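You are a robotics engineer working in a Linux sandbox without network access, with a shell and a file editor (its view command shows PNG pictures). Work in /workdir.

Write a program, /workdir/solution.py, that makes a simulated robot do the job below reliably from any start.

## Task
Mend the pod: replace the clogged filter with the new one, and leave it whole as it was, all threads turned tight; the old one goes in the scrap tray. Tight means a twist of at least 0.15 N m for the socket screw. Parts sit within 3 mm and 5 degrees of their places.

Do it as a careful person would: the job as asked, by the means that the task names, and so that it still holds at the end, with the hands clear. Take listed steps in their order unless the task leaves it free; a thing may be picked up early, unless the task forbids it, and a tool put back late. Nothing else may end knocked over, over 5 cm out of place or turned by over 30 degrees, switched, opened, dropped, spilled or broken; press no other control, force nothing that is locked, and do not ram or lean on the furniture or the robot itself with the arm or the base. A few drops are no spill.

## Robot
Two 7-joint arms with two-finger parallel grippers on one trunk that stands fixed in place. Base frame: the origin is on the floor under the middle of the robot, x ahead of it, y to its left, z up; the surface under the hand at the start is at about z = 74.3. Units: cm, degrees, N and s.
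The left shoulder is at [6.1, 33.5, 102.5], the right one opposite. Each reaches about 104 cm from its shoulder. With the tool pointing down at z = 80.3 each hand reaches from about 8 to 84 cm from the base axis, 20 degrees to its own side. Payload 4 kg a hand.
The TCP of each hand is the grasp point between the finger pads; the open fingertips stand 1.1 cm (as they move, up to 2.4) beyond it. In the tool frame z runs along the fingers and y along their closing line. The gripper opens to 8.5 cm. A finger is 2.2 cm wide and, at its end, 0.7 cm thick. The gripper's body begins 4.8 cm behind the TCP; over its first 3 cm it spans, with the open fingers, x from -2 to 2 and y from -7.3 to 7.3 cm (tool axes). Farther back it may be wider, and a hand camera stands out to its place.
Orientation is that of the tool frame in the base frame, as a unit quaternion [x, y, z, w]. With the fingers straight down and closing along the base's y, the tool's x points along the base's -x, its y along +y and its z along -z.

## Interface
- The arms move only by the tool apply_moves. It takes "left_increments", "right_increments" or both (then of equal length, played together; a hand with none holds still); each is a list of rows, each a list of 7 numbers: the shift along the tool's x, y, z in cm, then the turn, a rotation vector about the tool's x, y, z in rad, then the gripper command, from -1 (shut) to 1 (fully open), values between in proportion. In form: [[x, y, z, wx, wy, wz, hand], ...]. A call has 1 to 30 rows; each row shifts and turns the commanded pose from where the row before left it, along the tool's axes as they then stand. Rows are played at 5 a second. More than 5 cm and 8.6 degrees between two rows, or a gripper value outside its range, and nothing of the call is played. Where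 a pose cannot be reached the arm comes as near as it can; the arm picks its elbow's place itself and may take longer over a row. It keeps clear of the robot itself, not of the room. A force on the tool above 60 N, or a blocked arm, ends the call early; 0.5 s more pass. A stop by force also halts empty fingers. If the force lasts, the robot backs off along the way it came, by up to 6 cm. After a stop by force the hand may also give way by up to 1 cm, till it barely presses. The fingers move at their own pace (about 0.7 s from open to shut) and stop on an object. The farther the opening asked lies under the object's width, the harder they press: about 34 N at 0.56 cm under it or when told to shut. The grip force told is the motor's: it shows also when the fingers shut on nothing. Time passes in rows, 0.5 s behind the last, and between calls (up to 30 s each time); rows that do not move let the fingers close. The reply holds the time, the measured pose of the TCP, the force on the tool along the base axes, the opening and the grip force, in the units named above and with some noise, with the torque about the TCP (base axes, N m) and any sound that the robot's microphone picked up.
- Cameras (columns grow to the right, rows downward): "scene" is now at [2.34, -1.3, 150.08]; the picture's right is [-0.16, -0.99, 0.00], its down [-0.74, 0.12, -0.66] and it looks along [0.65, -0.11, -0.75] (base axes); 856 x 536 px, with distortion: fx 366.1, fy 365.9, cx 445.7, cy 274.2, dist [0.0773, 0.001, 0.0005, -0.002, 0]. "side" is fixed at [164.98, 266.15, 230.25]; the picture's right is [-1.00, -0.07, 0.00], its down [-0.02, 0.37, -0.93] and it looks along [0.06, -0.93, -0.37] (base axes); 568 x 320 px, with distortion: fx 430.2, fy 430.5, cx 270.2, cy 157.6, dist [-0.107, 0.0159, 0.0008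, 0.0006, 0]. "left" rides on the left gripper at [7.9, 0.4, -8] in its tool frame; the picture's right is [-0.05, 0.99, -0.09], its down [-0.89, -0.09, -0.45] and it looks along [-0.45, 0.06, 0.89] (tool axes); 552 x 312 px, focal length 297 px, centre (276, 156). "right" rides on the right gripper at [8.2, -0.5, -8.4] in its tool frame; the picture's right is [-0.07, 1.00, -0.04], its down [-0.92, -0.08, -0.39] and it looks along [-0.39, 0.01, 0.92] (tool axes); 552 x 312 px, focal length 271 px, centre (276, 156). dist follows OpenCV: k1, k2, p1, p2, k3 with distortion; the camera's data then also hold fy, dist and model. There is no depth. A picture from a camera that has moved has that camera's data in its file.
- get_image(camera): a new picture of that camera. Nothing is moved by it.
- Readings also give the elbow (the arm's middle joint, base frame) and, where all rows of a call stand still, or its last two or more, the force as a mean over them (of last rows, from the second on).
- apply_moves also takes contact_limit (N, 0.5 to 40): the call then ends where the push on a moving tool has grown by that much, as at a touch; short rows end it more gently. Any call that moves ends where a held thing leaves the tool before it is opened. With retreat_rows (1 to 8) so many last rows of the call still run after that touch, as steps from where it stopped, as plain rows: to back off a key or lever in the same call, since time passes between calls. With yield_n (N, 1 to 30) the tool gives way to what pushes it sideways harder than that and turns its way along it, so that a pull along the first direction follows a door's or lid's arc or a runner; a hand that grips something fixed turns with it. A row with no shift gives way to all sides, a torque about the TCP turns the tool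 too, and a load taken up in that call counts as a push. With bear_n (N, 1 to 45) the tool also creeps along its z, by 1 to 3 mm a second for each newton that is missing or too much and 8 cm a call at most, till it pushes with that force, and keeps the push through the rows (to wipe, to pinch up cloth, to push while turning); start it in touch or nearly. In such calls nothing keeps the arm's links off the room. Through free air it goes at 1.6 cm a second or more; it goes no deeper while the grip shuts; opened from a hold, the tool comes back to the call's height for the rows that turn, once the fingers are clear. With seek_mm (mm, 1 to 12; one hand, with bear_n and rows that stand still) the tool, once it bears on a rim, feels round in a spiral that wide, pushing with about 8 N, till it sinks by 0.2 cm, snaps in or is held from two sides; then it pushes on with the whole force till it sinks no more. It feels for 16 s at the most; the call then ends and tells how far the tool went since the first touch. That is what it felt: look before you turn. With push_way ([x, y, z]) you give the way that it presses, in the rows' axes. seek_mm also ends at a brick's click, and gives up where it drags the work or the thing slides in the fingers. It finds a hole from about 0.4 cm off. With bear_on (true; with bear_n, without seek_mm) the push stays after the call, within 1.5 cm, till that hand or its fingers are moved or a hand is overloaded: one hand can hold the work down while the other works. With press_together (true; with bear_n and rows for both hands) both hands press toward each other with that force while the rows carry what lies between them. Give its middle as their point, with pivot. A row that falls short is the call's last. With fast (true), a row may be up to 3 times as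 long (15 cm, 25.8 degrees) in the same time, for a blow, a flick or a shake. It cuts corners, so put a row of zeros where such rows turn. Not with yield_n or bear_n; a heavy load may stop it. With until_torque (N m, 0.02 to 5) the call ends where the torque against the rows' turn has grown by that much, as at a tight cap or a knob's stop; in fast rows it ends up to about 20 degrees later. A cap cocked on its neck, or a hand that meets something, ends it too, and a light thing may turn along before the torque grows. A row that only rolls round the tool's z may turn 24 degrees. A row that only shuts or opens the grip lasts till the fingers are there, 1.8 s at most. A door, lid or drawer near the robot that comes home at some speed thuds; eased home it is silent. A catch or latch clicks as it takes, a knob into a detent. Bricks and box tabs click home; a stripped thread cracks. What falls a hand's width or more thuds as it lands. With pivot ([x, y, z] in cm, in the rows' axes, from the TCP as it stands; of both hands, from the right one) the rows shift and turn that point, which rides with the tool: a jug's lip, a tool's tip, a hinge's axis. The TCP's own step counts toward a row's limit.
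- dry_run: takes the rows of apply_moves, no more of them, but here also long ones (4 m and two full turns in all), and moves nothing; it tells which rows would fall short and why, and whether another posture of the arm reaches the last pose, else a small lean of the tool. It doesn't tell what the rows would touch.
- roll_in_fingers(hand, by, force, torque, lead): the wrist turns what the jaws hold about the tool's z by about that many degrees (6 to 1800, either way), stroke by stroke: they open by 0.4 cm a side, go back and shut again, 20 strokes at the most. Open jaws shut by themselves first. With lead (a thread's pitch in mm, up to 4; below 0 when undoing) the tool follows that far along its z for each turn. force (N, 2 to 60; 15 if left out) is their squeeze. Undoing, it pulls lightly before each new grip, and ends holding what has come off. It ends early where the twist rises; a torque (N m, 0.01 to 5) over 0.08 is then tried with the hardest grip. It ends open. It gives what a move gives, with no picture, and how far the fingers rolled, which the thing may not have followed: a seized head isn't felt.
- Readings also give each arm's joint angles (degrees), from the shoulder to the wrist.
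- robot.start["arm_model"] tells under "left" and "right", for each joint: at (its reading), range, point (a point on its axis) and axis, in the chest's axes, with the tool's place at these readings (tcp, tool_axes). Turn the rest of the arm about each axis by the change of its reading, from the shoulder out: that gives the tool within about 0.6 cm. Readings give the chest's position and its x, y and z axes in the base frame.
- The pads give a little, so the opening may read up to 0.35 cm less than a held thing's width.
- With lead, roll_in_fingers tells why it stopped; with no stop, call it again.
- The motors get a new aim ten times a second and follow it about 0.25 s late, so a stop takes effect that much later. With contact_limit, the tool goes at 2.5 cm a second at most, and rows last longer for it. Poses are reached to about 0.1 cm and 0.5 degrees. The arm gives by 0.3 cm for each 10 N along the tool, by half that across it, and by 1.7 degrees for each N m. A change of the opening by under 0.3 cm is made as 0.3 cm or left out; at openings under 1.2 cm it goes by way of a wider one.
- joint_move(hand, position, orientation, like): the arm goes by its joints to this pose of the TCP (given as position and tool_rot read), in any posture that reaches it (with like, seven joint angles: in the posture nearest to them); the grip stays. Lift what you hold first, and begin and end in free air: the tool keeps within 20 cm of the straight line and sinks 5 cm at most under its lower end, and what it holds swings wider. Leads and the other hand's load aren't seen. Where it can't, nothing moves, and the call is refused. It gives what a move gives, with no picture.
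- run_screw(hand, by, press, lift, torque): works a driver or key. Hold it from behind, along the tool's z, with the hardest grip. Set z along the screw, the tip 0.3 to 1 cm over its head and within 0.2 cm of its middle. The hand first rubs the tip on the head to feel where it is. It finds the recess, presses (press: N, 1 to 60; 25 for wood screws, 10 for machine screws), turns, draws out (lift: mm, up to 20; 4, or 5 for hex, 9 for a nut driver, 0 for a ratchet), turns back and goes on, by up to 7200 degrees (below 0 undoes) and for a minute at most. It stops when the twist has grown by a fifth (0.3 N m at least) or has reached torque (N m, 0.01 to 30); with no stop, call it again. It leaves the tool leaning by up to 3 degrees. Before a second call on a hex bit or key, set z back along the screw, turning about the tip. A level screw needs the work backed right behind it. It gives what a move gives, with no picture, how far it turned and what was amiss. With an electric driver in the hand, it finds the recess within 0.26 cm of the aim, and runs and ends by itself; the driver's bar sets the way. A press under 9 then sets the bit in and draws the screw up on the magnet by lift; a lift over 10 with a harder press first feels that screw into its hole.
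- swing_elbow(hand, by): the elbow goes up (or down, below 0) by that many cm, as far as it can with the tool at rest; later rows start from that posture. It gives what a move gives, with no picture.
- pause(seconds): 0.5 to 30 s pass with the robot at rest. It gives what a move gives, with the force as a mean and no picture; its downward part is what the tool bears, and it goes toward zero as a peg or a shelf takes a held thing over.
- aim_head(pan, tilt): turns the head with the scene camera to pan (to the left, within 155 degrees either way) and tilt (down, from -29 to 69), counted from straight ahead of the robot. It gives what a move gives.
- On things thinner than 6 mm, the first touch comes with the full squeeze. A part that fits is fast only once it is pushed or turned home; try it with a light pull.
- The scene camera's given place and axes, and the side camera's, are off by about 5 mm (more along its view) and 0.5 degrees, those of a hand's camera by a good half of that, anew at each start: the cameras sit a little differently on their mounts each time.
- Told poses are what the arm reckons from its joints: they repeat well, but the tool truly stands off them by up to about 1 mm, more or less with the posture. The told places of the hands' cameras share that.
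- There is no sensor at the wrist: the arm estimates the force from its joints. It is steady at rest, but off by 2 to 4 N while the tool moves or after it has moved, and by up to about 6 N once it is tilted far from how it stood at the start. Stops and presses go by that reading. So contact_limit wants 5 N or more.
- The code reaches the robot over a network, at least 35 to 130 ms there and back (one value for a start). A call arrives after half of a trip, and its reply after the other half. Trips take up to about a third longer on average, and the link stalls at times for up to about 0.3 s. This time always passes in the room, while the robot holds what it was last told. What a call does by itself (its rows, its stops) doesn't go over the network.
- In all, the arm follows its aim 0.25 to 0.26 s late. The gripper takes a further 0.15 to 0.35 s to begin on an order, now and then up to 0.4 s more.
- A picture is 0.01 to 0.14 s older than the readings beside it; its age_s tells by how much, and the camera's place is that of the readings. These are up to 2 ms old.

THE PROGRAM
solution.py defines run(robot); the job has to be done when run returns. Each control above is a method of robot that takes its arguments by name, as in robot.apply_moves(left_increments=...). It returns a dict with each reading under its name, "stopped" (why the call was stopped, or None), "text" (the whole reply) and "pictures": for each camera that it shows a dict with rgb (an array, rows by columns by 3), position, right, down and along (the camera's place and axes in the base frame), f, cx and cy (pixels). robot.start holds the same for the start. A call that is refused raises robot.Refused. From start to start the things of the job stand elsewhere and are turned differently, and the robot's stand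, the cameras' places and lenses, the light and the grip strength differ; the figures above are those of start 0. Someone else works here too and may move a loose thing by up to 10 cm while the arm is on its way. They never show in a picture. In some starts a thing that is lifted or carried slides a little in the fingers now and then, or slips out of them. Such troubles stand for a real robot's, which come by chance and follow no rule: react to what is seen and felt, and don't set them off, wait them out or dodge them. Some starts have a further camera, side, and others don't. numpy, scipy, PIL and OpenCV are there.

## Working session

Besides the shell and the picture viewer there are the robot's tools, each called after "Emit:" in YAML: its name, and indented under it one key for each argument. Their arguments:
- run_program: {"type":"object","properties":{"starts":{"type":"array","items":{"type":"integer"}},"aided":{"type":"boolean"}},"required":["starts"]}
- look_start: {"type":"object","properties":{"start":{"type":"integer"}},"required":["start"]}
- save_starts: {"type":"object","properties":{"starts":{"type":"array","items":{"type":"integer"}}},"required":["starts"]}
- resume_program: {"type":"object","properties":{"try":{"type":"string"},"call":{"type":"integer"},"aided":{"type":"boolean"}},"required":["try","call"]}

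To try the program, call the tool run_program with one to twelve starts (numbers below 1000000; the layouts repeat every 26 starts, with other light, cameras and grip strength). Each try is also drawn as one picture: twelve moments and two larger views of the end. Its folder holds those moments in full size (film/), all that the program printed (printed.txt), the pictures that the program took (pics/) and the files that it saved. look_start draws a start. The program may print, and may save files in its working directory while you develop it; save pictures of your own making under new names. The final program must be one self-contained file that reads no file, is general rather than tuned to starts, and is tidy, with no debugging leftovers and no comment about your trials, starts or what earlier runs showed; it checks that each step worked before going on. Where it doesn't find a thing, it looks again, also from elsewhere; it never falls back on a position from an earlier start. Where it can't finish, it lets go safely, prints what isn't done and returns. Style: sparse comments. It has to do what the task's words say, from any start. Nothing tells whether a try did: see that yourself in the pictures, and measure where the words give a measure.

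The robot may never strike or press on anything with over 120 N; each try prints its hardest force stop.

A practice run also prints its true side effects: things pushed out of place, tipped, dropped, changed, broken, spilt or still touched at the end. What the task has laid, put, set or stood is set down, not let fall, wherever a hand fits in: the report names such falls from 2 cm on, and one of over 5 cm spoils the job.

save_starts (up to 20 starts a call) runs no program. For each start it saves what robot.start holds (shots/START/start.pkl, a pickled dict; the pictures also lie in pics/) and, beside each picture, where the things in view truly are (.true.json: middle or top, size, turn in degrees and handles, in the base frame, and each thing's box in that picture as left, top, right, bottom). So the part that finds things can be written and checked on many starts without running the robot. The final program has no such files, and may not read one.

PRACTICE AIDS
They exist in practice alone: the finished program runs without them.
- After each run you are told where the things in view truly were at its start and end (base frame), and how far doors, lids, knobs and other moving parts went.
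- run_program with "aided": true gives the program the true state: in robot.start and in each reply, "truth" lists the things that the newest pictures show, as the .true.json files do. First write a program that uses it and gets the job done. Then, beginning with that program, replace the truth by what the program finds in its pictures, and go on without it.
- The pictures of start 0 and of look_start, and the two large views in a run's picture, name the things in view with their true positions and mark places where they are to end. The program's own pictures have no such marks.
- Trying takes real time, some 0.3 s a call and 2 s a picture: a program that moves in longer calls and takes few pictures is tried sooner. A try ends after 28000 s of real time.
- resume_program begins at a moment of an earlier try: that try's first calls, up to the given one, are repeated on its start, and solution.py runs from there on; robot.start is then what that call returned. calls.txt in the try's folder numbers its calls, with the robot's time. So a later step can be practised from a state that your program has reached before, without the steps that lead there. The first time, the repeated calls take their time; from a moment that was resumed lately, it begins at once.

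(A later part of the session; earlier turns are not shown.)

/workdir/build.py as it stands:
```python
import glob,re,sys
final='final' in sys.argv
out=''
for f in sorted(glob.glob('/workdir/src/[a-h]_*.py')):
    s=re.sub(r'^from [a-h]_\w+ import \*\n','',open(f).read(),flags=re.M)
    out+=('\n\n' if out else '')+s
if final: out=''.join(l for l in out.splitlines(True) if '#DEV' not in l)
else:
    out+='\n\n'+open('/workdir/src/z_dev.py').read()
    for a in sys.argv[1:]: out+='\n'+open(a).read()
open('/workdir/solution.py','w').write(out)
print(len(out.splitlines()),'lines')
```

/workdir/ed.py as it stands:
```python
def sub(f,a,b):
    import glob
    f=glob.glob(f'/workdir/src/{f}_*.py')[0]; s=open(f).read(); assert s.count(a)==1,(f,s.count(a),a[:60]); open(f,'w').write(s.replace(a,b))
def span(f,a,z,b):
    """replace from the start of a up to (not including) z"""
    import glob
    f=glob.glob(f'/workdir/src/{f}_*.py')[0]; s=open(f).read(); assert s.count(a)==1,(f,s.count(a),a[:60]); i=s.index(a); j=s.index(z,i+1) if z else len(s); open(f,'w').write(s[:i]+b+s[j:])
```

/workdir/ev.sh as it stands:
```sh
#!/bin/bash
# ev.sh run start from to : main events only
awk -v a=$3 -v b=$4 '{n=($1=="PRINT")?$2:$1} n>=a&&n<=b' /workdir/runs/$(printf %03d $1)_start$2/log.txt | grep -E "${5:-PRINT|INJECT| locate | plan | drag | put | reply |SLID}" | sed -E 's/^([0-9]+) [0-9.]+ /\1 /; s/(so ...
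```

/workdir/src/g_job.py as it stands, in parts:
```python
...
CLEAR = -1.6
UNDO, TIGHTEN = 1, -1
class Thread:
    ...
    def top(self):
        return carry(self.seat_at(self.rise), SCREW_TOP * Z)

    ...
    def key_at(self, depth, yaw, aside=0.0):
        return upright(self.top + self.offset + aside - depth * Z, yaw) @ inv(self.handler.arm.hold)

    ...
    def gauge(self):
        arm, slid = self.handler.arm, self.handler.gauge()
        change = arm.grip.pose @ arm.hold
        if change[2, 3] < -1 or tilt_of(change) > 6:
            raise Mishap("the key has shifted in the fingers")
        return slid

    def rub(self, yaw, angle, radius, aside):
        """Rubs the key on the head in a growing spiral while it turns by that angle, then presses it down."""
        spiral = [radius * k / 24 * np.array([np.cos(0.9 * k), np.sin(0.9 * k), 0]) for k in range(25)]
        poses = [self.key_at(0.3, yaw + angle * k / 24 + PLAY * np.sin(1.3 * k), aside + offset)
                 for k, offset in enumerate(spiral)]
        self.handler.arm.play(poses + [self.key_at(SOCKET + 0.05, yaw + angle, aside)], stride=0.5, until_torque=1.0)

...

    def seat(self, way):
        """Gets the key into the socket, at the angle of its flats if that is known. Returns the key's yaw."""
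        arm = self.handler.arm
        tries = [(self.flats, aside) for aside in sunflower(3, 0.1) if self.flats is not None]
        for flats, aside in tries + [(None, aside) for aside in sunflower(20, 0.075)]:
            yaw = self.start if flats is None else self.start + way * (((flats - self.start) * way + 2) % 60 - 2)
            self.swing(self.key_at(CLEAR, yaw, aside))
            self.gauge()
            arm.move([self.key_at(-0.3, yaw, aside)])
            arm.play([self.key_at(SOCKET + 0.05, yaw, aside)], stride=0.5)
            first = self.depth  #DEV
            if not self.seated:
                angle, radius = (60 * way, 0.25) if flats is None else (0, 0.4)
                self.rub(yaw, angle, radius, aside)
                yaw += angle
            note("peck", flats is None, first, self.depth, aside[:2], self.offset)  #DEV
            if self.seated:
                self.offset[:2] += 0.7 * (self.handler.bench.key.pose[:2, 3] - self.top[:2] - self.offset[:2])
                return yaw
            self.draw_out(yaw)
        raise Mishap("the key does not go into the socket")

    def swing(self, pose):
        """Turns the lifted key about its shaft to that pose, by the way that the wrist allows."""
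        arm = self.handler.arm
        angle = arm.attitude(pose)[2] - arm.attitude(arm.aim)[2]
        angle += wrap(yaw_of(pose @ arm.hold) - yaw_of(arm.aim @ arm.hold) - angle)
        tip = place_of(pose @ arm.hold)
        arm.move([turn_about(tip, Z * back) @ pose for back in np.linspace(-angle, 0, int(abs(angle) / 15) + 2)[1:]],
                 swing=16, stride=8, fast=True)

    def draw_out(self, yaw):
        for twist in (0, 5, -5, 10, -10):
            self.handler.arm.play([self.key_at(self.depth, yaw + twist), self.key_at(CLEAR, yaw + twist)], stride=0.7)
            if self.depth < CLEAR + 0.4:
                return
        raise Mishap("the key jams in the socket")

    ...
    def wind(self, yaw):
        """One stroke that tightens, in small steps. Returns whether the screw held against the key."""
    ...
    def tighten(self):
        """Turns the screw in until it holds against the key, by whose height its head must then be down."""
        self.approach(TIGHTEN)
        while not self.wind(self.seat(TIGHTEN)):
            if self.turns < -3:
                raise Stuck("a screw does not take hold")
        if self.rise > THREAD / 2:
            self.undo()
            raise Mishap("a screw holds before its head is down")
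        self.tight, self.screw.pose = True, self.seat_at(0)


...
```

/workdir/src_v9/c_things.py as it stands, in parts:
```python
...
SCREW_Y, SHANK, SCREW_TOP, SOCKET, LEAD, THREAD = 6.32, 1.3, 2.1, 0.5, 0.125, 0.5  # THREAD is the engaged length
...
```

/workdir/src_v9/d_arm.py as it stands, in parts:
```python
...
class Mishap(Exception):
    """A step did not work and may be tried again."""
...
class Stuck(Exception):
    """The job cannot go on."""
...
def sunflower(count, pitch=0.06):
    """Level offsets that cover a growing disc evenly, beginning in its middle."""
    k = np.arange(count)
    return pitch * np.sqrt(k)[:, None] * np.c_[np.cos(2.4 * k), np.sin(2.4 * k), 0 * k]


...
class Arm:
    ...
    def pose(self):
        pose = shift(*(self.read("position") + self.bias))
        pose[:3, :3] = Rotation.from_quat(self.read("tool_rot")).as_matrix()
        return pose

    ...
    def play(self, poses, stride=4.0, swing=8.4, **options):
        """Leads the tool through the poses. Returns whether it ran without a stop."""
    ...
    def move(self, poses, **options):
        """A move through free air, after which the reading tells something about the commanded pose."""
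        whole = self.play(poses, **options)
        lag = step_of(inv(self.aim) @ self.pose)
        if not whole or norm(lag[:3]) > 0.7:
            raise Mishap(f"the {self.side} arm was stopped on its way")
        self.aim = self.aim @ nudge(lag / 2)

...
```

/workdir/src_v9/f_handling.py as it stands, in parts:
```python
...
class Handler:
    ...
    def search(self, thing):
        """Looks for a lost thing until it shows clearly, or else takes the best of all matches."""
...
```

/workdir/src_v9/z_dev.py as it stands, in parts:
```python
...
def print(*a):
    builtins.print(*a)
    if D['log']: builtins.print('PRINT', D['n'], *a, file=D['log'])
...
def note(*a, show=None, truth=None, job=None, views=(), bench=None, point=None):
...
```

```bash
cd /workdir && for d in runs/044* runs/045*; do echo -n "${d#runs/04?_start}:$(wc -l < $d/calls.txt) "; done; echo; W=170 ./ev.sh 46 5217 40 170 "gauge|reg|peck" | head -75
```

```text
16:861 17:1461 18:1170 19:883 20:820 21:770 22:773 23:1004 24:940 25:897 5216:805 5217:1976 5218:1251 5219:768 5220:920 5221:855 5222:892 5223:1057 5224:754 5225:876 7803:760 7810:1123 
45 reg .74 [.03 -.04 -.08]
45 reg .90 [-.05 -.08 .02]
45 gauge [.71 .86] [-.28 .07 .13 1.24] ERR [-.07 .21 .01] tilt 1.1/1 #13
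54 reg .73 [.05 -.06 -.08]
54 reg .87 [-.03 -.08 .03]
54 gauge [.73 .87] [.02 -.02 .03 .02] ERR [-.05 .20 -.05] tilt .2/1 #14
57 reg .73 [.03 -.04 -.07]
57 reg .90 [-.07 -.06 .02]
57 gauge [.69 .85] [-.02 .06 -.01 -.05] ERR [-.04 .13 -.01] tilt .2/1 #15
60 peck True -.01 .05 [.00 .00] [.00 .00 .11]
64 reg .73 [.04 -.05 -.08]
64 reg .89 [-.22 -.10 .03]
64 gauge [.67 .86] [.23 .05 -.02 -1.22] ERR [.17 .11 -.12] tilt 1.2/1 #16
67 peck True .00 .00 [-.06 .05] [.00 .00 .11]
71 reg .73 [.03 -.04 -.08]
71 reg .89 [-.02 -.07 .02]
71 gauge [.71 .84] [-.30 -.09 .03 1.52] ERR [-.10 .14 .01] tilt 1.6/1 #17
74 peck True .01 -.04 [.01 -.11] [.00 .00 .11]
78 reg .73 [.05 -.06 -.08]
78 reg .87 [-.05 -.07 .02]
78 gauge [.71 .84] [.03 -.02 .03 .05] ERR [-.08 .12 .14] tilt .1/0 #18
81 peck True -.07 -.07 [.08 .10] [.00 .00 .11]
85 reg .73 [.02 -.04 -.08]
85 reg .87 [-.08 -.10 .03]
85 gauge [.70 .85] [-.04 .05 -.06 .16] ERR [-.00 .18 .01] tilt .3/1 #19
88 peck True -.00 -.05 [-.15 -.03] [.00 .00 .11]
92 reg .73 [.03 -.03 -.07]
92 reg .90 [-.06 -.07 .02]
92 gauge [.73 .86] [-.04 -.02 -.01 .19] ERR [.00 .11 -.05] tilt .0/1 #20
95 peck True .01 -.02 [.14 -.09] [.00 .00 .11]
99 reg .73 [.03 -.04 -.08]
99 reg .85 [-.03 -.09 .03]
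99 gauge [.72 .84] [-.01 -.01 .03 .04] ERR [-.09 .12 .04] tilt .3/0 #21
102 peck True -.04 .41 [-.05 .18] [.00 .00 .11]
107 reg .73 [.03 -.05 -.08]
107 reg .87 [-.04 -.02 .01]
107 gauge [.72 .84] [.24 -.05 -.05 -1.02] ERR [.02 -.04 .07] tilt 1.2/0 #22
110 peck False -.00 .01 [.00 .00] [-.08 .05 .11]
114 reg .73 [.03 -.04 -.07]
114 reg .88 [-.09 -.10 .03]
114 gauge [.67 .85] [-.38 .06 .05 1.82] ERR [-.03 .14 .01] tilt 1.7/1 #23
117 peck False -.06 -.06 [-.07 .07] [-.08 .05 .11]
121 reg .72 [.04 -.05 -.08]
121 reg .84 [-.05 -.06 .02]
121 gauge [.70 .88] [.02 .00 .02 -.12] ERR [-.05 .15 -.00] tilt .2/1 #24
124 peck False -.05 -.05 [.01 -.14] [-.08 .05 .11]
128 reg .73 [.03 -.04 -.07]
128 reg .87 [-.06 -.08 .03]
128 gauge [.69 .87] [-.01 -.01 -.01 .06] ERR [-.01 .17 .00] tilt .3/0 #25
131 peck True -.04 -.06 [.00 .00] [-.08 .05 .11]
135 reg .73 [.03 -.05 -.08]
135 reg .85 [-.08 -.11 .03]
135 gauge [.75 .84] [-.00 -.09 .05 .57] ERR [-.01 .23 .09] tilt .5/0 #26
138 peck True .02 .36 [-.06 .05] [-.08 .05 .11]
143 reg .73 [.02 -.03 -.07]
143 reg .88 [-.03 -.06 .02]
143 gauge [.71 .87] [-.07 .11 -.05 -.18] ERR [.01 .16 -.03] tilt .0/1 #27
146 peck False -.08 -.09 [.00 .00] [-.11 .02 .11]
150 reg .73 [.03 -.04 -.07]
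150 reg .84 [-.07 -.05 .02]
150 gauge [.70 .87] [.28 -.03 -.03 -1.42] ERR [.02 .02 -.03] tilt 1.5/1 #28
153 peck False -.05 -.05 [-.07 .07] [-.11 .02 .11]
157 reg .73 [.04 -.05 -.08]
157 reg .88 [-.07 -.06 .02]
157 gauge [.70 .86] [-.04 -.00 .01 .35] ERR [.01 -.03 -.01] tilt .5/1 #29
160 peck False -.05 .43 [.01 -.14] [-.11 .02 .11]
165 reg .73 [.04 -.05 -.08]
165 reg .87 [-.03 -.04 .01]
165 gauge [.68 .87] [-.39 -.05 .11 2.16] ERR [-.09 .11 .05] tilt 1.9/1 #30
168 peck False -.14 -.14 [.00 .00] [.00 -.10 .11]
```

```bash
cd /workdir && awk '$1>=54 && $1<=68 || $1>=96 && $1<=111' runs/046_start5217/trace.txt | cut -c1-200; awk '$1>=54 && $1<=170' runs/046_start5217/truth.txt | sed -E 's/\| (newfil|sucpla|scrtra|clofil)[^|]*//g' | awk 'NR%2==1' | cut -c1-200
```

```text
55 107.8 move swing l [73.42 -12.05 94.71] d [0.01 -0.03 0.01] [-0.15 -0.02 -0.06] F [-3.1, -1.6, 0.8] 0.22 w 2.2 75.8 [7, 66, -49, 44, 11, 49, 50] 
58 109.3 move seat l [73.39 -12.05 93.47] d [0.03 0.02 0.06] [-0.20 -0.03 -0.06] F [-0.9, -0.2, 1.9] 0.2 w 2.2 75.9 [7, 66, -49, 46, 11, 48, 51] 
59 110.3 seat undo l [73.38 -12.12 93.12] d [0.02 -0.05 0.56] [0.15 -0.17 -0.07] F [-2.6, 0.6, 8.5] 0.15 w 2.2 75.5 [7, 66, -49, 46, 11, 47, 51] 
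60 116.1 rub seat l [73.20 -12.21 93.06] d [-0.13 0.03 0.50] [0.15 0.13 -0.11] F [-5.9, -0.7, 7.4] 0.26 w 2.2 75.7 [50, 52, 21, 66, 7, 24, -33] 
61 117.5 draw_out seat l [73.34 -12.20 94.68] d [0.01 0.04 -0.03] [0.32 -0.16 -0.03] F [-3.8, -0.7, 0.3] 0.04 w 2.2 76.1 [50, 51, 21, 64, 7, 26, -33] 
62 119.8 move swing l [73.33 -12.01 94.72] d [0.03 0.01 0.01] [0.13 -0.25 0.58] F [-1.7, 0.2, 2.2] 0.11 w 2.2 75.2 [5, 67, -56, 46, 20, 48, 45] 
65 121.1 move seat l [73.28 -12.01 93.47] d [0.03 0.02 0.04] [0.17 -0.11 0.01] F [-1.0, 0.4, -1.6] 0.14 w 2.2 75.6 [6, 68, -55, 45, 20, 50, 46] 
66 122.1 seat undo l [73.17 -12.02 93.13] d [-0.08 0.01 0.55] [-0.03 0.05 0.03] F [-1.5, -0.2, 5.9] 0.05 w 2.2 76.0 [6, 68, -55, 45, 20, 49, 46] 
67 128.0 rub seat l [73.24 -12.16 93.13] d [-0.01 0.08 0.55] [0.25 0.50 -0.03] F [-6.3, -0.7, 8.8] 0.23 w 2.2 75.8 [46, 51, 13, 63, 16, 28, -38] 
68 129.3 draw_out seat l [73.28 -12.27 94.71] d [-0.03 0.02 -0.02] [0.18 0.15 -0.28] F [-1.9, -2.1, 0.4] 0.12 w 2.2 75.3 [46, 50, 13, 62, 16, 29, -37] 
96 176.6 draw_out seat l [73.27 -12.22 94.81] d [-0.06 -0.00 0.08] [-0.05 0.35 -0.25] F [-3.3, -4.2, 0.0] 0.42 w 2.2 75.7 [44, 50, 7, 65, 30, 27, -48] 
97 178.9 move swing l [73.32 -11.97 94.74] d [-0.01 -0.10 0.01] [0.14 0.23 -0.21] F [-0.9, -0.4, 2.7] 0.02 w 2.2 75.9 [3, 73, -73, 45, 39, 53, 39] 
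100 180.2 move seat l [73.31 -11.86 93.48] d [-0.03 0.02 0.08] [0.16 0.12 -0.06] F [-1.0, 1.1, 3.2] 0.12 w 2.2 75.2 [2, 73, -72, 46, 39, 51, 39] 
101 181.2 seat undo l [73.28 -11.88 93.14] d [-0.06 -0.00 0.59] [0.16 0.12 -0.06] F [-1.3, 0.9, 8.9] 0.01 w 2.2 75.7 [2, 74, -72, 47, 39, 51, 39] 
102 187.1 rub seat l [73.23 -12.08 92.69] d [-0.05 -0.05 0.14] [-0.32 0.10 0.04] F [-4.4, -2.6, 4.8] 0.08 w 2.2 75.6 [45, 51, 9, 67, 30, 24, -50] 
103 187.9 undo drive l [73.23 -12.12 92.68] d [-0.02 0.05 0.08] [-0.06 -0.02 0.15] F [-3.0, -1.3, 3.8] 0.02 w 2.2 75.7 [47, 52, 12, 65, 30, 27, -54] 
104 189.4 draw_out finish_stroke l [73.28 -12.17 94.65] d [0.03 -0.01 -0.05] [-0.00 -0.05 0.43] F [-3.7, -3.8, 0.4] 0.4 w 2.2 75.4 [44, 50, 8, 65, 30, 27, -49] 
105 191.6 move swing l [73.34 -11.96 94.72] d [0.04 0.04 0.02] [-0.22 0.28 0.03] F [-1.6, -1.4, 0.6] 0.26 w 2.2 76.2 [3, 73, -73, 45, 40, 52, 38] 
108 193.1 move seat l [73.26 -11.86 93.31] d [-0.07 0.08 -0.14] [-0.08 -0.20 -0.01] F [-0.7, -0.3, 1.8] 0.09 w 2.2 75.9 [3, 73, -72, 46, 40, 51, 38] 
109 194.0 seat undo l [73.42 -11.93 93.15] d [0.09 0.01 0.55] [-0.00 -0.20 0.18] F [-0.6, 0.3, 7.5] 0.25 w 2.2 75.7 [3, 73, -72, 46, 40, 51, 38] 
110 199.9 rub seat l [73.32 -11.90 93.14] d [-0.01 0.04 0.54] [0.06 -0.12 0.15] F [-1.5, 0.1, 8.4] 0.09 w 2.2 75.6 [3, 73, -72, 46, 40, 51, 38] 
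111 201.3 draw_out seat l [73.34 -12.06 94.75] d [0.01 -0.12 0.00] [-0.05 -0.09 0.05] F [-1.6, 0.1, 1.8] 0.05 w 2.2 76.1 [4, 72, -72, 44, 40, 53, 38] 
54 106.4 | touval [71.90 -18.30 83.30] y-105.0 t0 | socscr [73.50 -12.20 81.60] y-105.0 t0 | socscr [70.30 -24.40 81.60] y-105.0 t0 | hexkey [73.50 -12.40 89.90] y-165.0 t1 | podlea [94.30 -27.60 88.4
57 107.8 | touval [71.90 -18.30 83.30] y-105.0 t0 | socscr [73.50 -12.20 81.60] y-105.0 t0 | socscr [70.30 -24.40 81.60] y-105.0 t0 | hexkey [73.60 -12.30 90.00] y-165.0 t1 | podlea [94.30 -27.60 88.4
64 119.8 | touval [71.90 -18.30 83.30] y-105.0 t0 | socscr [73.50 -12.20 81.60] y-104.0 t0 | socscr [70.30 -24.40 81.60] y-105.0 t0 | hexkey [73.40 -12.30 90.10] y-165.0 t1 | podlea [94.30 -27.60 88.4
71 131.6 | touval [71.90 -18.30 83.30] y-105.0 t0 | socscr [73.50 -12.20 81.60] y-103.0 t0 | socscr [70.30 -24.40 81.60] y-105.0 t0 | hexkey [73.40 -12.30 90.00] y-165.0 t1 | podlea [94.30 -27.60 88.4
78 143.3 | touval [71.90 -18.30 83.30] y-105.0 t0 | socscr [73.50 -12.20 81.70] y-82.0 t0 | socscr [70.30 -24.40 81.60] y-105.0 t0 | hexkey [73.60 -12.20 89.90] y-165.0 t0 | podlea [94.30 -27.60 88.40
85 155.5 | touval [71.90 -18.30 83.30] y-105.0 t0 | socscr [73.50 -12.20 81.70] y-79.0 t0 | socscr [70.30 -24.40 81.60] y-105.0 t0 | hexkey [73.50 -12.30 89.90] y-165.0 t1 | podlea [94.30 -27.60 88.40
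92 167.1 | touval [71.90 -18.30 83.30] y-105.0 t0 | socscr [73.50 -12.20 81.70] y-39.0 t0 | socscr [70.30 -24.40 81.60] y-105.0 t0 | hexkey [73.60 -12.30 90.00] y-165.0 t1 | podlea [94.30 -27.60 88.40
99 178.9 | touval [71.90 -18.30 83.30] y-105.0 t0 | socscr [73.50 -12.20 81.70] y-24.0 t0 | socscr [70.30 -24.40 81.60] y-105.0 t0 | hexkey [73.50 -12.20 90.00] y-165.0 t0 | podlea [94.30 -27.60 88.40
107 191.6 | touval [71.90 -18.30 83.30] y-105.0 t0 | socscr [73.50 -12.20 81.70] y15.0 t0 | socscr [70.30 -24.40 81.60] y-105.0 t0 | hexkey [73.40 -12.20 89.90] y-165.0 t0 | podlea [94.30 -27.60 88.40
114 202.1 | touval [71.90 -18.30 83.30] y-105.0 t0 | socscr [73.50 -12.20 81.70] y17.0 t0 | socscr [70.30 -24.40 81.60] y-105.0 t0 | hexkey [73.40 -12.00 90.10] y-165.0 t1 | podlea [94.30 -27.60 88.40
121 212.4 | touval [71.90 -18.30 83.30] y-105.0 t0 | socscr [73.50 -12.20 81.70] y27.0 t0 | socscr [70.30 -24.40 81.60] y-105.0 t0 | hexkey [73.50 -12.50 89.90] y-165.0 t1 | podlea [94.30 -27.60 88.40
128 222.9 | touval [71.90 -18.30 83.30] y-105.0 t0 | socscr [73.50 -12.20 81.70] y25.0 t0 | socscr [70.30 -24.40 81.60] y-105.0 t0 | hexkey [73.40 -12.30 90.00] y-165.0 t0 | podlea [94.30 -27.60 88.40
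135 234.8 | touval [71.90 -18.30 83.30] y-105.0 t0 | socscr [73.50 -12.20 81.70] y69.0 t0 | socscr [70.30 -24.40 81.60] y-105.0 t0 | hexkey [73.30 -12.30 89.90] y-165.0 t0 | podlea [94.30 -27.60 88.40
143 247.3 | touval [71.90 -18.30 83.30] y-105.0 t0 | socscr [73.50 -12.20 81.70] y134.0 t0 | socscr [70.30 -24.40 81.60] y-105.0 t0 | hexkey [73.40 -12.20 89.90] y-165.0 t1 | podlea [94.30 -27.60 88.4
150 257.5 | touval [71.90 -18.30 83.30] y-105.0 t0 | socscr [73.50 -12.20 81.70] y138.0 t0 | socscr [70.30 -24.40 81.60] y-105.0 t0 | hexkey [73.30 -12.30 90.00] y-165.0 t1 | podlea [94.30 -27.60 88.4
157 267.8 | touval [71.90 -18.30 83.30] y-105.0 t0 | socscr [73.50 -12.20 81.70] y148.0 t0 | socscr [70.30 -24.40 81.60] y-105.0 t0 | hexkey [73.40 -12.30 90.00] y-165.0 t1 | podlea [94.30 -27.60 88.4
165 281.7 | touval [71.90 -18.30 83.30] y-105.0 t0 | socscr [73.50 -12.20 81.70] y-166.0 t0 | socscr [70.30 -24.40 81.60] y-105.0 t0 | hexkey [73.60 -12.30 90.00] y-165.0 t1 | podlea [94.30 -27.60 88.
```

```bash
cd /workdir && cat pk.sh; cat > t27.py <<'E'
import glob,re,numpy as np,sys
rows=[]
for f in sorted(glob.glob('runs/0*/log.txt')):
    if int(f[5:8])<int(sys.argv[1]): continue
    lean=None; S={}
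    for l in open(f):
        m=re.search(r'key plan (\S+) \[\[(\S+) (\S+)',l)
        if m: lean=round(np.hypot(float(m[2]),float(m[3]))); cost=float(m[1])
        m=re.search(r'peck (\w+) (\S+) (\S+)',l)
        if m: S.setdefault(lean,[]).append((m[1]=='True',float(m[2]),float(m[3]),cost))
    for lean,a in S.items():
        a=np.array(a); ok=a[:,2]>0.3
        st=int(f.split('start')[1].split('/')[0])
        rows.append((lean,st%26,f[5:8],st,a[0,3],len(a),ok.sum(),(a[:,1]>0.3).sum(),np.round(np.quantile(a[~ok,2],[0,.5,1]),2) if (~ok).any() else ''))
for r in sorted(rows,key=lambda r:r[:3]): print(*r)
E
python3 t27.py 36
```

```text
#!/bin/bash
for d in /workdir/runs/$(printf %03d $1)_*; do echo -n "${d##*start}: "; awk '$3=="peck"{n++} $3=="stroke"||$3=="wind"{printf "%s", (n>9?"("n")":n); n=0} $3=="eased"{printf "%dE ",n;n=0} $3=="SLID"{printf "s"} $3=="watch"{printf " w"} $3=="rim"{printf "r"} $1=="PRINT"{printf "[!%d] ",$2;n=0} $3=="taken"{printf " %s%d:",($4<1.6?"S":$4<2.25?"K":$4<2.6?"V":$4<4?"F":"P"),$5}' $d/log.txt; echo; done
0 1 036 27 7.48 30 28 17 [0.02 0.08 0.15]
0 1 038 79 7.48 31 27 17 [0.02 0.15 0.24]
0 1 039 105 7.48 14 14 10 
0 1 042 131 7.48 28 28 25 
0 2 036 28 9.87 14 14 13 
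0 2 037 28 8.32 14 14 12 
0 2 039 106 8.3 10 7 3 [-0.4   0.29  0.3 ]
0 2 040 106 4.59 16 16 13 
0 2 041 106 8.32 14 14 12 
0 2 042 106 8.38 16 14 10 [-0.01  0.06  0.14]
0 2 043 132 4.82 16 16 14 
0 3 037 55 7.6 28 28 22 
0 3 038 81 7.6 29 28 22 [0.13 0.13 0.13]
0 3 039 107 7.6 29 28 23 [0.23 0.23 0.23]
0 3 042 133 7.6 28 28 23 
0 4 036 30 7.44 16 16 12 
0 4 038 82 7.44 14 14 9 
0 4 039 108 7.44 15 13 10 [0.03 0.16 0.3 ]
0 4 040 108 7.44 30 28 24 [0.09 0.18 0.26]
0 4 041 108 7.44 31 28 14 [0.09 0.14 0.23]
0 4 043 134 7.44 31 27 21 [0.15 0.16 0.28]
0 6 036 32 7.48 14 14 11 
0 6 037 32 7.48 27 27 23 
0 6 038 84 7.49 25 24 20 [0.24 0.24 0.24]
0 6 039 110 7.49 3 3 2 
0 6 043 136 7.48 28 28 22 
0 7 036 33 3.94 2 2 1 
0 7 037 33 7.63 14 14 12 
0 7 038 85 7.64 15 14 8 [0.15 0.15 0.15]
0 7 039 111 7.63 25 22 13 [0.   0.09 0.25]
0 8 036 34 7.48 29 28 21 [0.16 0.16 0.16]
0 8 037 34 7.48 14 14 12 
0 8 038 86 7.48 18 16 11 [-0.01  0.06  0.13]
0 8 040 112 7.48 28 27 22 [0.13 0.13 0.13]
0 8 043 138 7.49 29 28 23 [0.12 0.12 0.12]
0 11 038 89 9.07 32 27 24 [0.   0.1  0.29]
0 11 042 115 9.1 17 17 14 
0 11 043 141 9.1 36 28 19 [-0.05  0.02  0.25]
0 12 036 38 4.4 3 3 3 
0 12 039 90 8.09 14 14 10 
0 12 041 116 8.21 14 14 10 
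0 12 042 116 8.21 14 14 12 
0 12 043 142 8.1 14 14 11 
0 13 036 39 8.57 14 14 10 
0 13 037 39 8.57 29 28 22 [0.15 0.15 0.15]
0 13 039 91 4.93 10 10 7 
0 13 042 117 8.59 22 22 17 
0 14 036 40 7.48 22 22 20 
0 14 039 92 7.48 29 28 22 [0.2 0.2 0.2]
0 15 036 41 7.61 14 14 12 
0 15 037 41 7.61 14 14 11 
0 15 041 119 7.62 14 14 12 
1 1 039 105 7.48 16 14 13 [0.04 0.15 0.25]
1 2 036 28 8.33 14 14 12 
1 2 038 80 8.33 28 28 23 
1 2 039 106 4.58 8 7 5 [0.04 0.04 0.04]
1 2 040 106 8.31 15 13 13 [0.25 0.28 0.3 ]
1 2 042 106 8.33 15 14 13 [0.27 0.27 0.27]
1 2 043 132 8.54 14 11 8 [-0.08  0.27  0.3 ]
1 4 036 30 7.42 1 1 1 
1 4 037 30 7.44 14 14 11 
1 4 038 82 7.44 15 14 11 [0.18 0.18 0.18]
1 6 037 32 3.86 1 1 1 
1 6 038 84 3.86 4 4 0 
1 6 039 110 7.49 15 14 11 [-0.01 -0.01 -0.01]
1 7 036 33 7.65 12 12 10 
1 7 037 33 7.64 14 14 11 
1 7 038 85 7.64 15 14 10 [0.18 0.18 0.18]
1 7 039 111 7.63 13 7 4 [-0.01  0.05  0.28]
1 7 043 137 7.64 14 14 11 
1 12 039 90 8.09 14 14 9 
1 12 042 116 8.27 14 14 12 
1 13 039 91 8.61 12 12 8 
1 13 041 117 8.62 14 14 12 
1 13 042 117 8.59 6 6 4 
1 14 041 118 7.49 15 14 12 [0.14 0.14 0.14]
1 15 037 41 7.59 15 13 11 [0.11 0.12 0.12]
1 15 039 93 7.62 14 14 13 
1 16 046 5216 8.82 14 14 12 
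2 4 036 30 7.42 8 8 8 
2 6 039 110 7.51 12 11 10 [0.11 0.11 0.11]
2 8 038 86 7.51 13 12 9 [0.19 0.19 0.19]
2 11 042 115 9.16 13 11 9 [0.1  0.12 0.13]
2 12 036 38 8.09 12 11 7 [0.02 0.02 0.02]
2 12 043 142 8.11 14 14 10 
2 13 043 143 8.68 29 28 19 [-0.01 -0.01 -0.01]
2 14 041 118 7.54 14 14 11 
2 15 041 119 7.68 14 14 12 
2 16 046 5216 8.83 14 14 10 
3 13 039 91 7.77 6 6 6 
3 14 036 40 7.52 6 6 5 
11 15 039 93 10.07 14 14 13 
12 5 037 57 11.88 22 22 20 
12 5 038 83 11.81 45 44 39 [0.14 0.14 0.14]
12 5 039 109 11.78 48 43 29 [-0.01  0.01  0.16]
12 5 042 135 11.78 50 43 40 [0.03 0.09 0.22]
12 11 037 63 10.47 26 23 20 [0.   0.14 0.3 ]
12 11 041 115 10.46 44 44 38 
13 11 037 63 6.12 1 1 0 
24 0 037 52 19.28 78 78 70 
24 0 038 78 19.28 78 78 63 
24 0 039 104 19.26 39 39 32 
24 0 040 104 19.26 53 45 33 [0.04 0.11 0.23]
24 0 041 104 19.26 79 77 61 [0.13 0.19 0.25]
24 0 042 130 19.28 78 76 69 [-0.37 -0.13  0.11]
24 9 036 35 19.23 39 39 36 
24 9 038 87 19.25 77 76 60 [0.13 0.13 0.13]
24 9 040 113 19.24 78 77 71 [0.14 0.14 0.14]
24 9 043 139 19.23 81 79 71 [-0.32 -0.2  -0.07]
25 0 040 104 19.36 32 30 26 [-0.3  -0.09  0.12]
26 9 036 35 20.49 40 39 35 [0.15 0.15 0.15]
36 10 037 62 30.82 39 39 32 
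36 10 038 88 33.13 107 102 88 [0.   0.16 0.27]
36 10 040 114 31.03 78 78 70 
36 10 043 140 31.66 78 77 63 [0.02 0.02 0.02]
44 17 046 5217 47.38 135 67 49 [-0.44 -0.14  0.3 ]
45 17 046 5217 49.46 52 25 10 [0.03 0.19 0.27]
```

```bash
cd /workdir && ./pk.sh 46; W=130 ./ev.sh 46 5217 598 1230 "PRINT|peck|stroke|felt" | awk '$2=="peck"{printf "%s%s>%s ", substr($3,1,1),$4,$5; next} $2=="stroke"{printf "[%s t%s] ",$3,$4; next} {print "\n"$0}' | cut -c1-1400;  W=130 ./ev.sh 46 5217 1473 2283 "PRINT|peck|wind|felt|eased" | awk '$2=="peck"{printf "%s%s>%s ", substr($3,1,1),$4,$5; next} $2=="wind"{printf "[%s t%s] ",$3,$4; next} {print "\n"$0}' | cut -c1-1200
```

```text
5216:  K35: w1111111 w1111111 w S18: S19: P19: V17: F17: F18:s[!314]  F17:rrr V17: P17: S20:r S19: K35: w1111111E  w1111111E  w[!794] [!795] 
5217:  K75: w753[!235]  w K75: w K75: w233[!533]  w K75: w K76: w[!685]  w S74: P73: K75: w K75: w111111111111111111111 w11111111111111111111411111 w[!1225]  S74:s S37: S31: P34: V32: F29: F32: V29: P36: S33: S31: K75: w411111111111111111111111E  w2[!1982]  w K75: w K75: w4111111111112111E  w[!2282] [!2283] 

607 felt .12 [-1.40 -.60 1.30]
F-.33>-.25 F-.28>-.27 F-.37>-.37 T-.36>-.38 T-.29>.14 T-.38>-.41 T-.40>-.40 T-.39>-.44 T-.35>-.38 T.07>.08 
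PRINT 685 key does not show in the fingers.

817 felt .11 [-2.30 -3.20 4.10]
F.17>.49 [.40 t.67] F.47>.47 [.52 t.83] F.51>.51 [.39 t1.00] F.40>.40 [.45 t1.17] F.58>.58 [.56 t1.33] F.59>.59 [.50 t1.50] F.64>.64 [.55 t1.67] F.54>.54 [.52 t1.83] F.56>.56 [.48 t2.00] F.65>.65 [.59 t2.17] F.56>.56 [.46 t2.33] F.59>.59 [.52 t2.50] F.57>.57 [.43 t2.67] F.64>.64 [.58 t2.83] F.59>.59 [.56 t3.00] F.55>.55 [.51 t3.17] F.54>.54 [.48 t3.33] F.62>.62 [.43 t3.50] F.62>.62 [.52 t3.67] F.58>.58 [.41 t3.83] F.61>.61 [.52 t4.00] 
979 felt .11 [-2.20 .10 2.60]
T.46>.46 [.44 t.00] F.48>.48 [.45 t.17] F.47>.47 [.42 t.33] F.07>.46 [.46 t.50] F.47>.47 [.45 t.67] F.47>.47 [.44 t.83] F.47>.47 [.44 t1.00] F.13>.48 [.42 t1.17] F.45>.45 [.41 t1.33] F.54>.54 [.48 t1.50] F.46>.46 [.42 t1.67] F.05>.45 [.43 t1.83] F.47>.47 [.43 t2.00] F.47>.47 [.44 t2.17] F.48>.48 [.45 t2.33] F.11>.49 [.47 t2.50] F.09>.44 [.41 t2.67] F.09>.49 [.46 t2.83] F.06>.49 [.44 t3.00] F.50>.50 [.47 t3.17] F.00>.02 F.00>-.02 F-.01>-.00 T.02>.43 [.43 t3.33] F.10>.48 [.43 t3.33] F.44>.44 [.39 t3.50] F.12>.46 [.43 t3.67] F.47>.47 [.44 t3.83] F.50>.50 [.50 t4.00] 
PRINT 1225 socket screw is not where it should be.

1493 felt .21 [-1.60 -2.10 1.60]
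T.11>.18 T.16>.23 T.08>.19 T.07>.38 [.58 t4.00] F.20>.55 [.58 t4.00] F.19>.33 [.60 t3.83] F.13>.45 [.57 t3.67] F.49>.49 [.60 t3.50] F.50>.50 [.58 t3.33] F.24>.56 [.60 t3.17] F.23>.57 [.61 t3.00] F.55>.55 [.55 t2.83] F.11>.57 [.58 t2.67] F.18>.44 [.57 t2.50] F.18>.56 [.57 t2.33] F.54>.54 [.57 t2.17] F.16>.56 [.61 t2.00] F.56>.56 [.60 t1.83] F.20>.54 [.60 t1.67] F.14>.51 [.60 t1.50] F.14>.55 [.57 t1.33] F.58>.58 [.61 t1.17] F.57>.57 [.57 t1.00] F.60>.60 [.63 t.83] F.57>.57 [.63 t.67] F.56>.56 [.61 t.50] F.11>.46 
1791 eased .92 .43 [.46] .57 .29

1803 felt .13 [-6.30 -5.00 .10]
T.01>.03 T.15>.50 [.51 t4.00] F.04>.05 F.05>.05 F.12>.17 T.17>.19 T.21>.18 T.18>.22 T.13>.13 T.12>.12 T.13>.12 T.12>.10 T.28>.27 T.14>.15 T.13>.13 T.20>.20 T.23>.20 T.14>.15 T.20>.20 T.19>.19 T.21>.19 T.21>.23 T.22>.19 T.21>.22 T.22>.22 
PRINT 1982 key does not go into the socket.

2056 felt .09 [-3.50 -5.00 -.40]
F.18>.21 F.18>.17 F.20>.20 T.17>.39 [.50 t4.00] F.52>.52 [.70 t4.00] F.61>.61 [.73 t3.83] F.58>.58 [.65 t3.67] F.59>.59 [.69 t3.50] F.36>.36 [.76 t3.33] F.30>.30 [.71 t3.17] F.62>.62 [.73 t3.00] F.61>.61 [.69 t2.83] F.36>.36 [.38 t2.67] F.29>.65 [.68 t2.50] F.35>.35 [.73 t2.33] F.16>.17 F.44>.44 [.69 t2.17] F.59>.59 [.71 t2.00] F.56>.56 [.69 t1.83] F.53>.53 
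2258 eased 1.11 .54 [.48] .66 1.62

PRINT 2282 The pod is mended.

PRINT 2283 t 3284 calls 2283 cpu 205
```

```bash
cd /workdir && f(){ awk -v a=$1 -v b=$2 '$1>=a && $1<=b' runs/046_start5217/truth.txt | awk 'NR%2==1' | python3 -c "
import sys,re
for l in sys.stdin:
    s=re.findall(r'socscr \[(\S+) (\S+) (\S+)\] y(\S+) t(\S+)',l); k=re.findall(r'hexkey \[(\S+) (\S+) (\S+)\] y(\S+) t(\S+)',l)
    if k and s:
        k=k[0]; s=min(s,key=lambda s:abs(float(s[1])-float(k[1])))
        print(l.split()[0],'z',s[2][:-1],'y',s[3][:-2],'rel',int((float(k[3])-float(s[3])+30)%60-30),'d',round(float(k[0])-float(s[0]),1),round(float(k[1])-float(s[1]),1),'t',k[4],end=' | ')
"; echo; }; f 1803 1982; echo; f 160 535
```

```text
1805 z 82.1 y -26 rel -19 d 0.0 0.0 t 0 | 1808 z 82.1 y -26 rel -19 d 0.1 0.0 t 0 | 1815 z 82.1 y -70 rel 25 d 0.0 0.1 t 0 | 1823 z 82.1 y -106 rel 1 d 0.0 -0.1 t 0 | 1830 z 82.1 y -122 rel 17 d 0.0 0.1 t 0 | 1837 z 82.1 y -130 rel 25 d 0.0 0.0 t 0 | 1844 z 82.1 y -150 rel -15 d 0.0 0.0 t 0 | 1851 z 82.1 y 151 rel -16 d -0.1 0.1 t 0 | 1858 z 82.1 y 95 rel -20 d 0.0 -0.2 t 0 | 1865 z 82.0 y 42 rel -27 d 0.1 0.1 t 1 | 1872 z 82.0 y 17 rel -2 d -0.1 0.0 t 1 | 1879 z 82.0 y 6 rel 9 d 0.1 0.0 t 0 | 1886 z 82.0 y -10 rel 25 d 0.0 0.1 t 0 | 1893 z 82.0 y -34 rel -11 d -0.1 -0.2 t 0 | 1900 z 82.0 y -74 rel 28 d 0.2 0.1 t 0 | 1907 z 82.0 y -91 rel -14 d -0.2 0.2 t 0 | 1914 z 82.0 y -105 rel 0 d 0.1 -0.2 t 0 | 1921 z 82.0 y -120 rel 15 d 0.1 0.2 t 0 | 1928 z 82.0 y -139 rel -26 d -0.2 -0.1 t 0 | 1935 z 82.0 y -158 rel -7 d 0.3 0.0 t 0 | 1942 z 82.0 y -175 rel 10 d -0.2 0.2 t 0 | 1949 z 82.0 y 175 rel 20 d 0.0 -0.2 t 1 | 1956 z 82.0 y 171 rel 24 d 0.2 0.2 t 0 | 1963 z 82.0 y 148 rel -13 d -0.2 0.1 t 1 | 1970 z 82.0 y 138 rel -3 d 0.1 -0.2 t 1 | 1977 z 82.0 y 137 rel -2 d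 0.1 0.3 t 1 | 

164 z 81.7 y -166 rel 1 d 0.1 -0.2 t 1 | 171 z 81.7 y -164 rel -1 d 0.1 -0.1 t 1 | 178 z 81.8 y -151 rel -14 d 0.1 -0.4 t 1 | 185 z 81.8 y -150 rel -15 d 0.0 -0.2 t 1 | 192 z 81.8 y -115 rel 10 d -0.1 -0.2 t 0 | 199 z 81.8 y -74 rel 29 d 0.0 -0.2 t 0 | 206 z 81.8 y -34 rel -11 d 0.1 -0.2 t 1 | 213 z 81.8 y -16 rel -29 d 0.0 -0.2 t 0 | 220 z 81.8 y 24 rel -9 d 0.1 -0.3 t 0 | 227 z 81.8 y 37 rel -22 d 0.0 0.1 t 1 | 234 z 81.8 y 72 rel 3 d -0.1 -0.4 t 0 | 240 z 81.8 y 72 rel -27 d 5.7 23.6 t 1 | 243 z 81.8 y 72 rel -27 d 5.5 23.5 t 0 | 262 z 81.8 y 72 rel -27 d 5.6 23.5 t 0 | 267 z 81.8 y 72 rel -27 d 5.6 23.5 t 0 | 274 z 81.8 y 72 rel 3 d 5.7 23.5 t 1 | 293 z 81.8 y 72 rel 3 d 5.6 23.4 t 0 | 298 z 81.8 y 72 rel 3 d 5.6 23.4 t 0 | 305 z 81.8 y 72 rel 3 d 0.0 0.1 t 0 | 314 z 81.8 y 72 rel 3 d -0.1 -0.1 t 1 | 317 z 81.8 y 72 rel 3 d 0.0 -0.1 t 1 | 324 z 81.8 y 75 rel 0 d 0.0 -0.1 t 1 | 332 z 81.9 y 134 rel 1 d 0.0 -0.1 t 0 | 339 z 81.9 y 136 rel -1 d -0.1 0.1 t 0 | 346 z 81.9 y 143 rel -8 d -0.1 0.0 t 1 | 354 z 81.9 y -166 rel 1 d 0.0 -0.1 t 2 | 361 z 81.9 y -158 rel -7 d 0.1 -0.3 t 1 | 368 z 81.9 y -155 rel -10 d 0.0 -0.2 t 1 | 376 z 81.9 y -106 rel 1 d 0.0 -0.1 t 1 | 383 z 81.9 y -109 rel 4 d 0.0 -0.2 t 1 | 390 z 81.9 y -103 rel -2 d 0.1 -0.3 t 1 | 397 z 81.9 y -100 rel -5 d 0.0 -0.2 t 1 | 404 z 81.9 y -61 rel 16 d 0.0 -0.1 t 0 | 411 z 81.9 y -45 rel 0 d 0.0 -0.3 t 0 | 418 z 81.9 y -21 rel -24 d 0.1 -0.2 t 1 | 425 z 81.9 y -3 rel 18 d -0.2 -0.3 t 0 | 432 z 81.9 y 41 rel -26 d 0.1 -0.4 t 0 | 439 z 82.0 y 53 rel 22 d -0.1 -0.1 t 0 | 447 z 82.0 y 76 rel -1 d 0.0 -0.2 t 1 | 455 z 82.0 y 135 rel 0 d 0.3 0.1 t 1 | 462 z 82.0 y 154 rel -19 d -0.2 -0.2 t 0 | 469 z 82.0 y -166 rel 1 d 0.2 -0.5 t 0 | 476 z 82.0 y -141 rel -24 d 0.1 0.1 t 0 | 483 z 82.0 y -130 rel 25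 d -0.2 -0.4 t 1 | 490 z 82.0 y -87 rel -18 d 0.2 -0.3 t 0 | 497 z 82.0 y -71 rel 26 d -0.1 0.1 t 0 | 504 z 82.1 y -18 rel -27 d 0.0 -0.5 t 0 | 511 z 82.1 y 26 rel -11 d 0.4 0.1 t 0 | 518 z 82.1 y 33 rel -18 d -0.3 -0.2 t 0 | 525 z 82.1 y 72 rel 3 d 0.3 -0.4 t 1 | 532 z 82.1 y 97 rel -22 d 0.0 0.4 t 1 | 
```

```bash
cd /workdir && python3 - <<'E'
from ed import *
span('g','    def seat(self, way):','    def swing(self, pose):','''    def seat(self, way):
        """Gets the key into the socket, at the angle of its flats if that is known. Returns the key's yaw.

        A loose screw turns along with the rubbing key, so the angles vary and its height corrects the count of turns.
        """
        arm = self.handler.arm
        tries = [(22 if k % 3 else 0, 60, 0.25, aside) for k, aside in enumerate(sunflower(24))]
        if self.flats is not None:
            flats = ((self.flats - self.start) * way + 2) % 60 - 2
            tries = [(flats, flats, 0.4, aside) for aside in sunflower(3, 0.1)] + tries
        for first, last, radius, aside in tries:
            yaw = self.start + way * first
            self.swing(self.key_at(CLEAR, yaw, aside))
            self.gauge()
            arm.move([self.key_at(-0.3, yaw, aside)])
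            arm.play([self.key_at(SOCKET + 0.05, yaw, aside)], stride=0.5)
            pressed = self.depth  #DEV
            if self.depth < -0.1:
                self.turns = min(self.rise - self.depth - 0.1, THREAD) / LEAD
            if not self.seated:
                self.rub(yaw, way * (last - first), radius, aside)
                yaw = self.start + way * last
            note("peck", last != first, pressed, self.depth, aside[:2], self.offset)  #DEV
            if self.seated:
                self.offset[:2] += 0.7 * (self.handler.bench.key.pose[:2, 3] - self.top[:2] - self.offset[:2])
                return yaw
            self.draw_out(yaw)
        raise Mishap("the key does not go into the socket")

''')
sub('g','''        while not self.wind(self.seat(TIGHTEN)):
            if self.turns < -3:
                raise Stuck("a screw does not take hold")
''','''        strokes = int(2 * 360 * THREAD / LEAD / (self.start - self.end))
        if not any(self.wind(self.seat(TIGHTEN)) for _ in range(strokes)):
            raise Mishap("a screw does not take hold")
''')
E
grep -n "sunflower" src/*.py; python3 build.py
```

```text
src/d_arm.py:24:def sunflower(count, pitch=0.06):
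src/d_arm.py:209:        likely = sorted(sunflower(200, 0.075), key=lambda offset: np.hypot(norm(offset), 1.5 * offset @ goal[:3, 1]))
src/g_job.py:95:        tries = [(22 if k % 3 else 0, 60, 0.25, aside) for k, aside in enumerate(sunflower(24))]
src/g_job.py:98:            tries = [(flats, flats, 0.4, aside) for aside in sunflower(3, 0.1)] + tries
2049 lines
```

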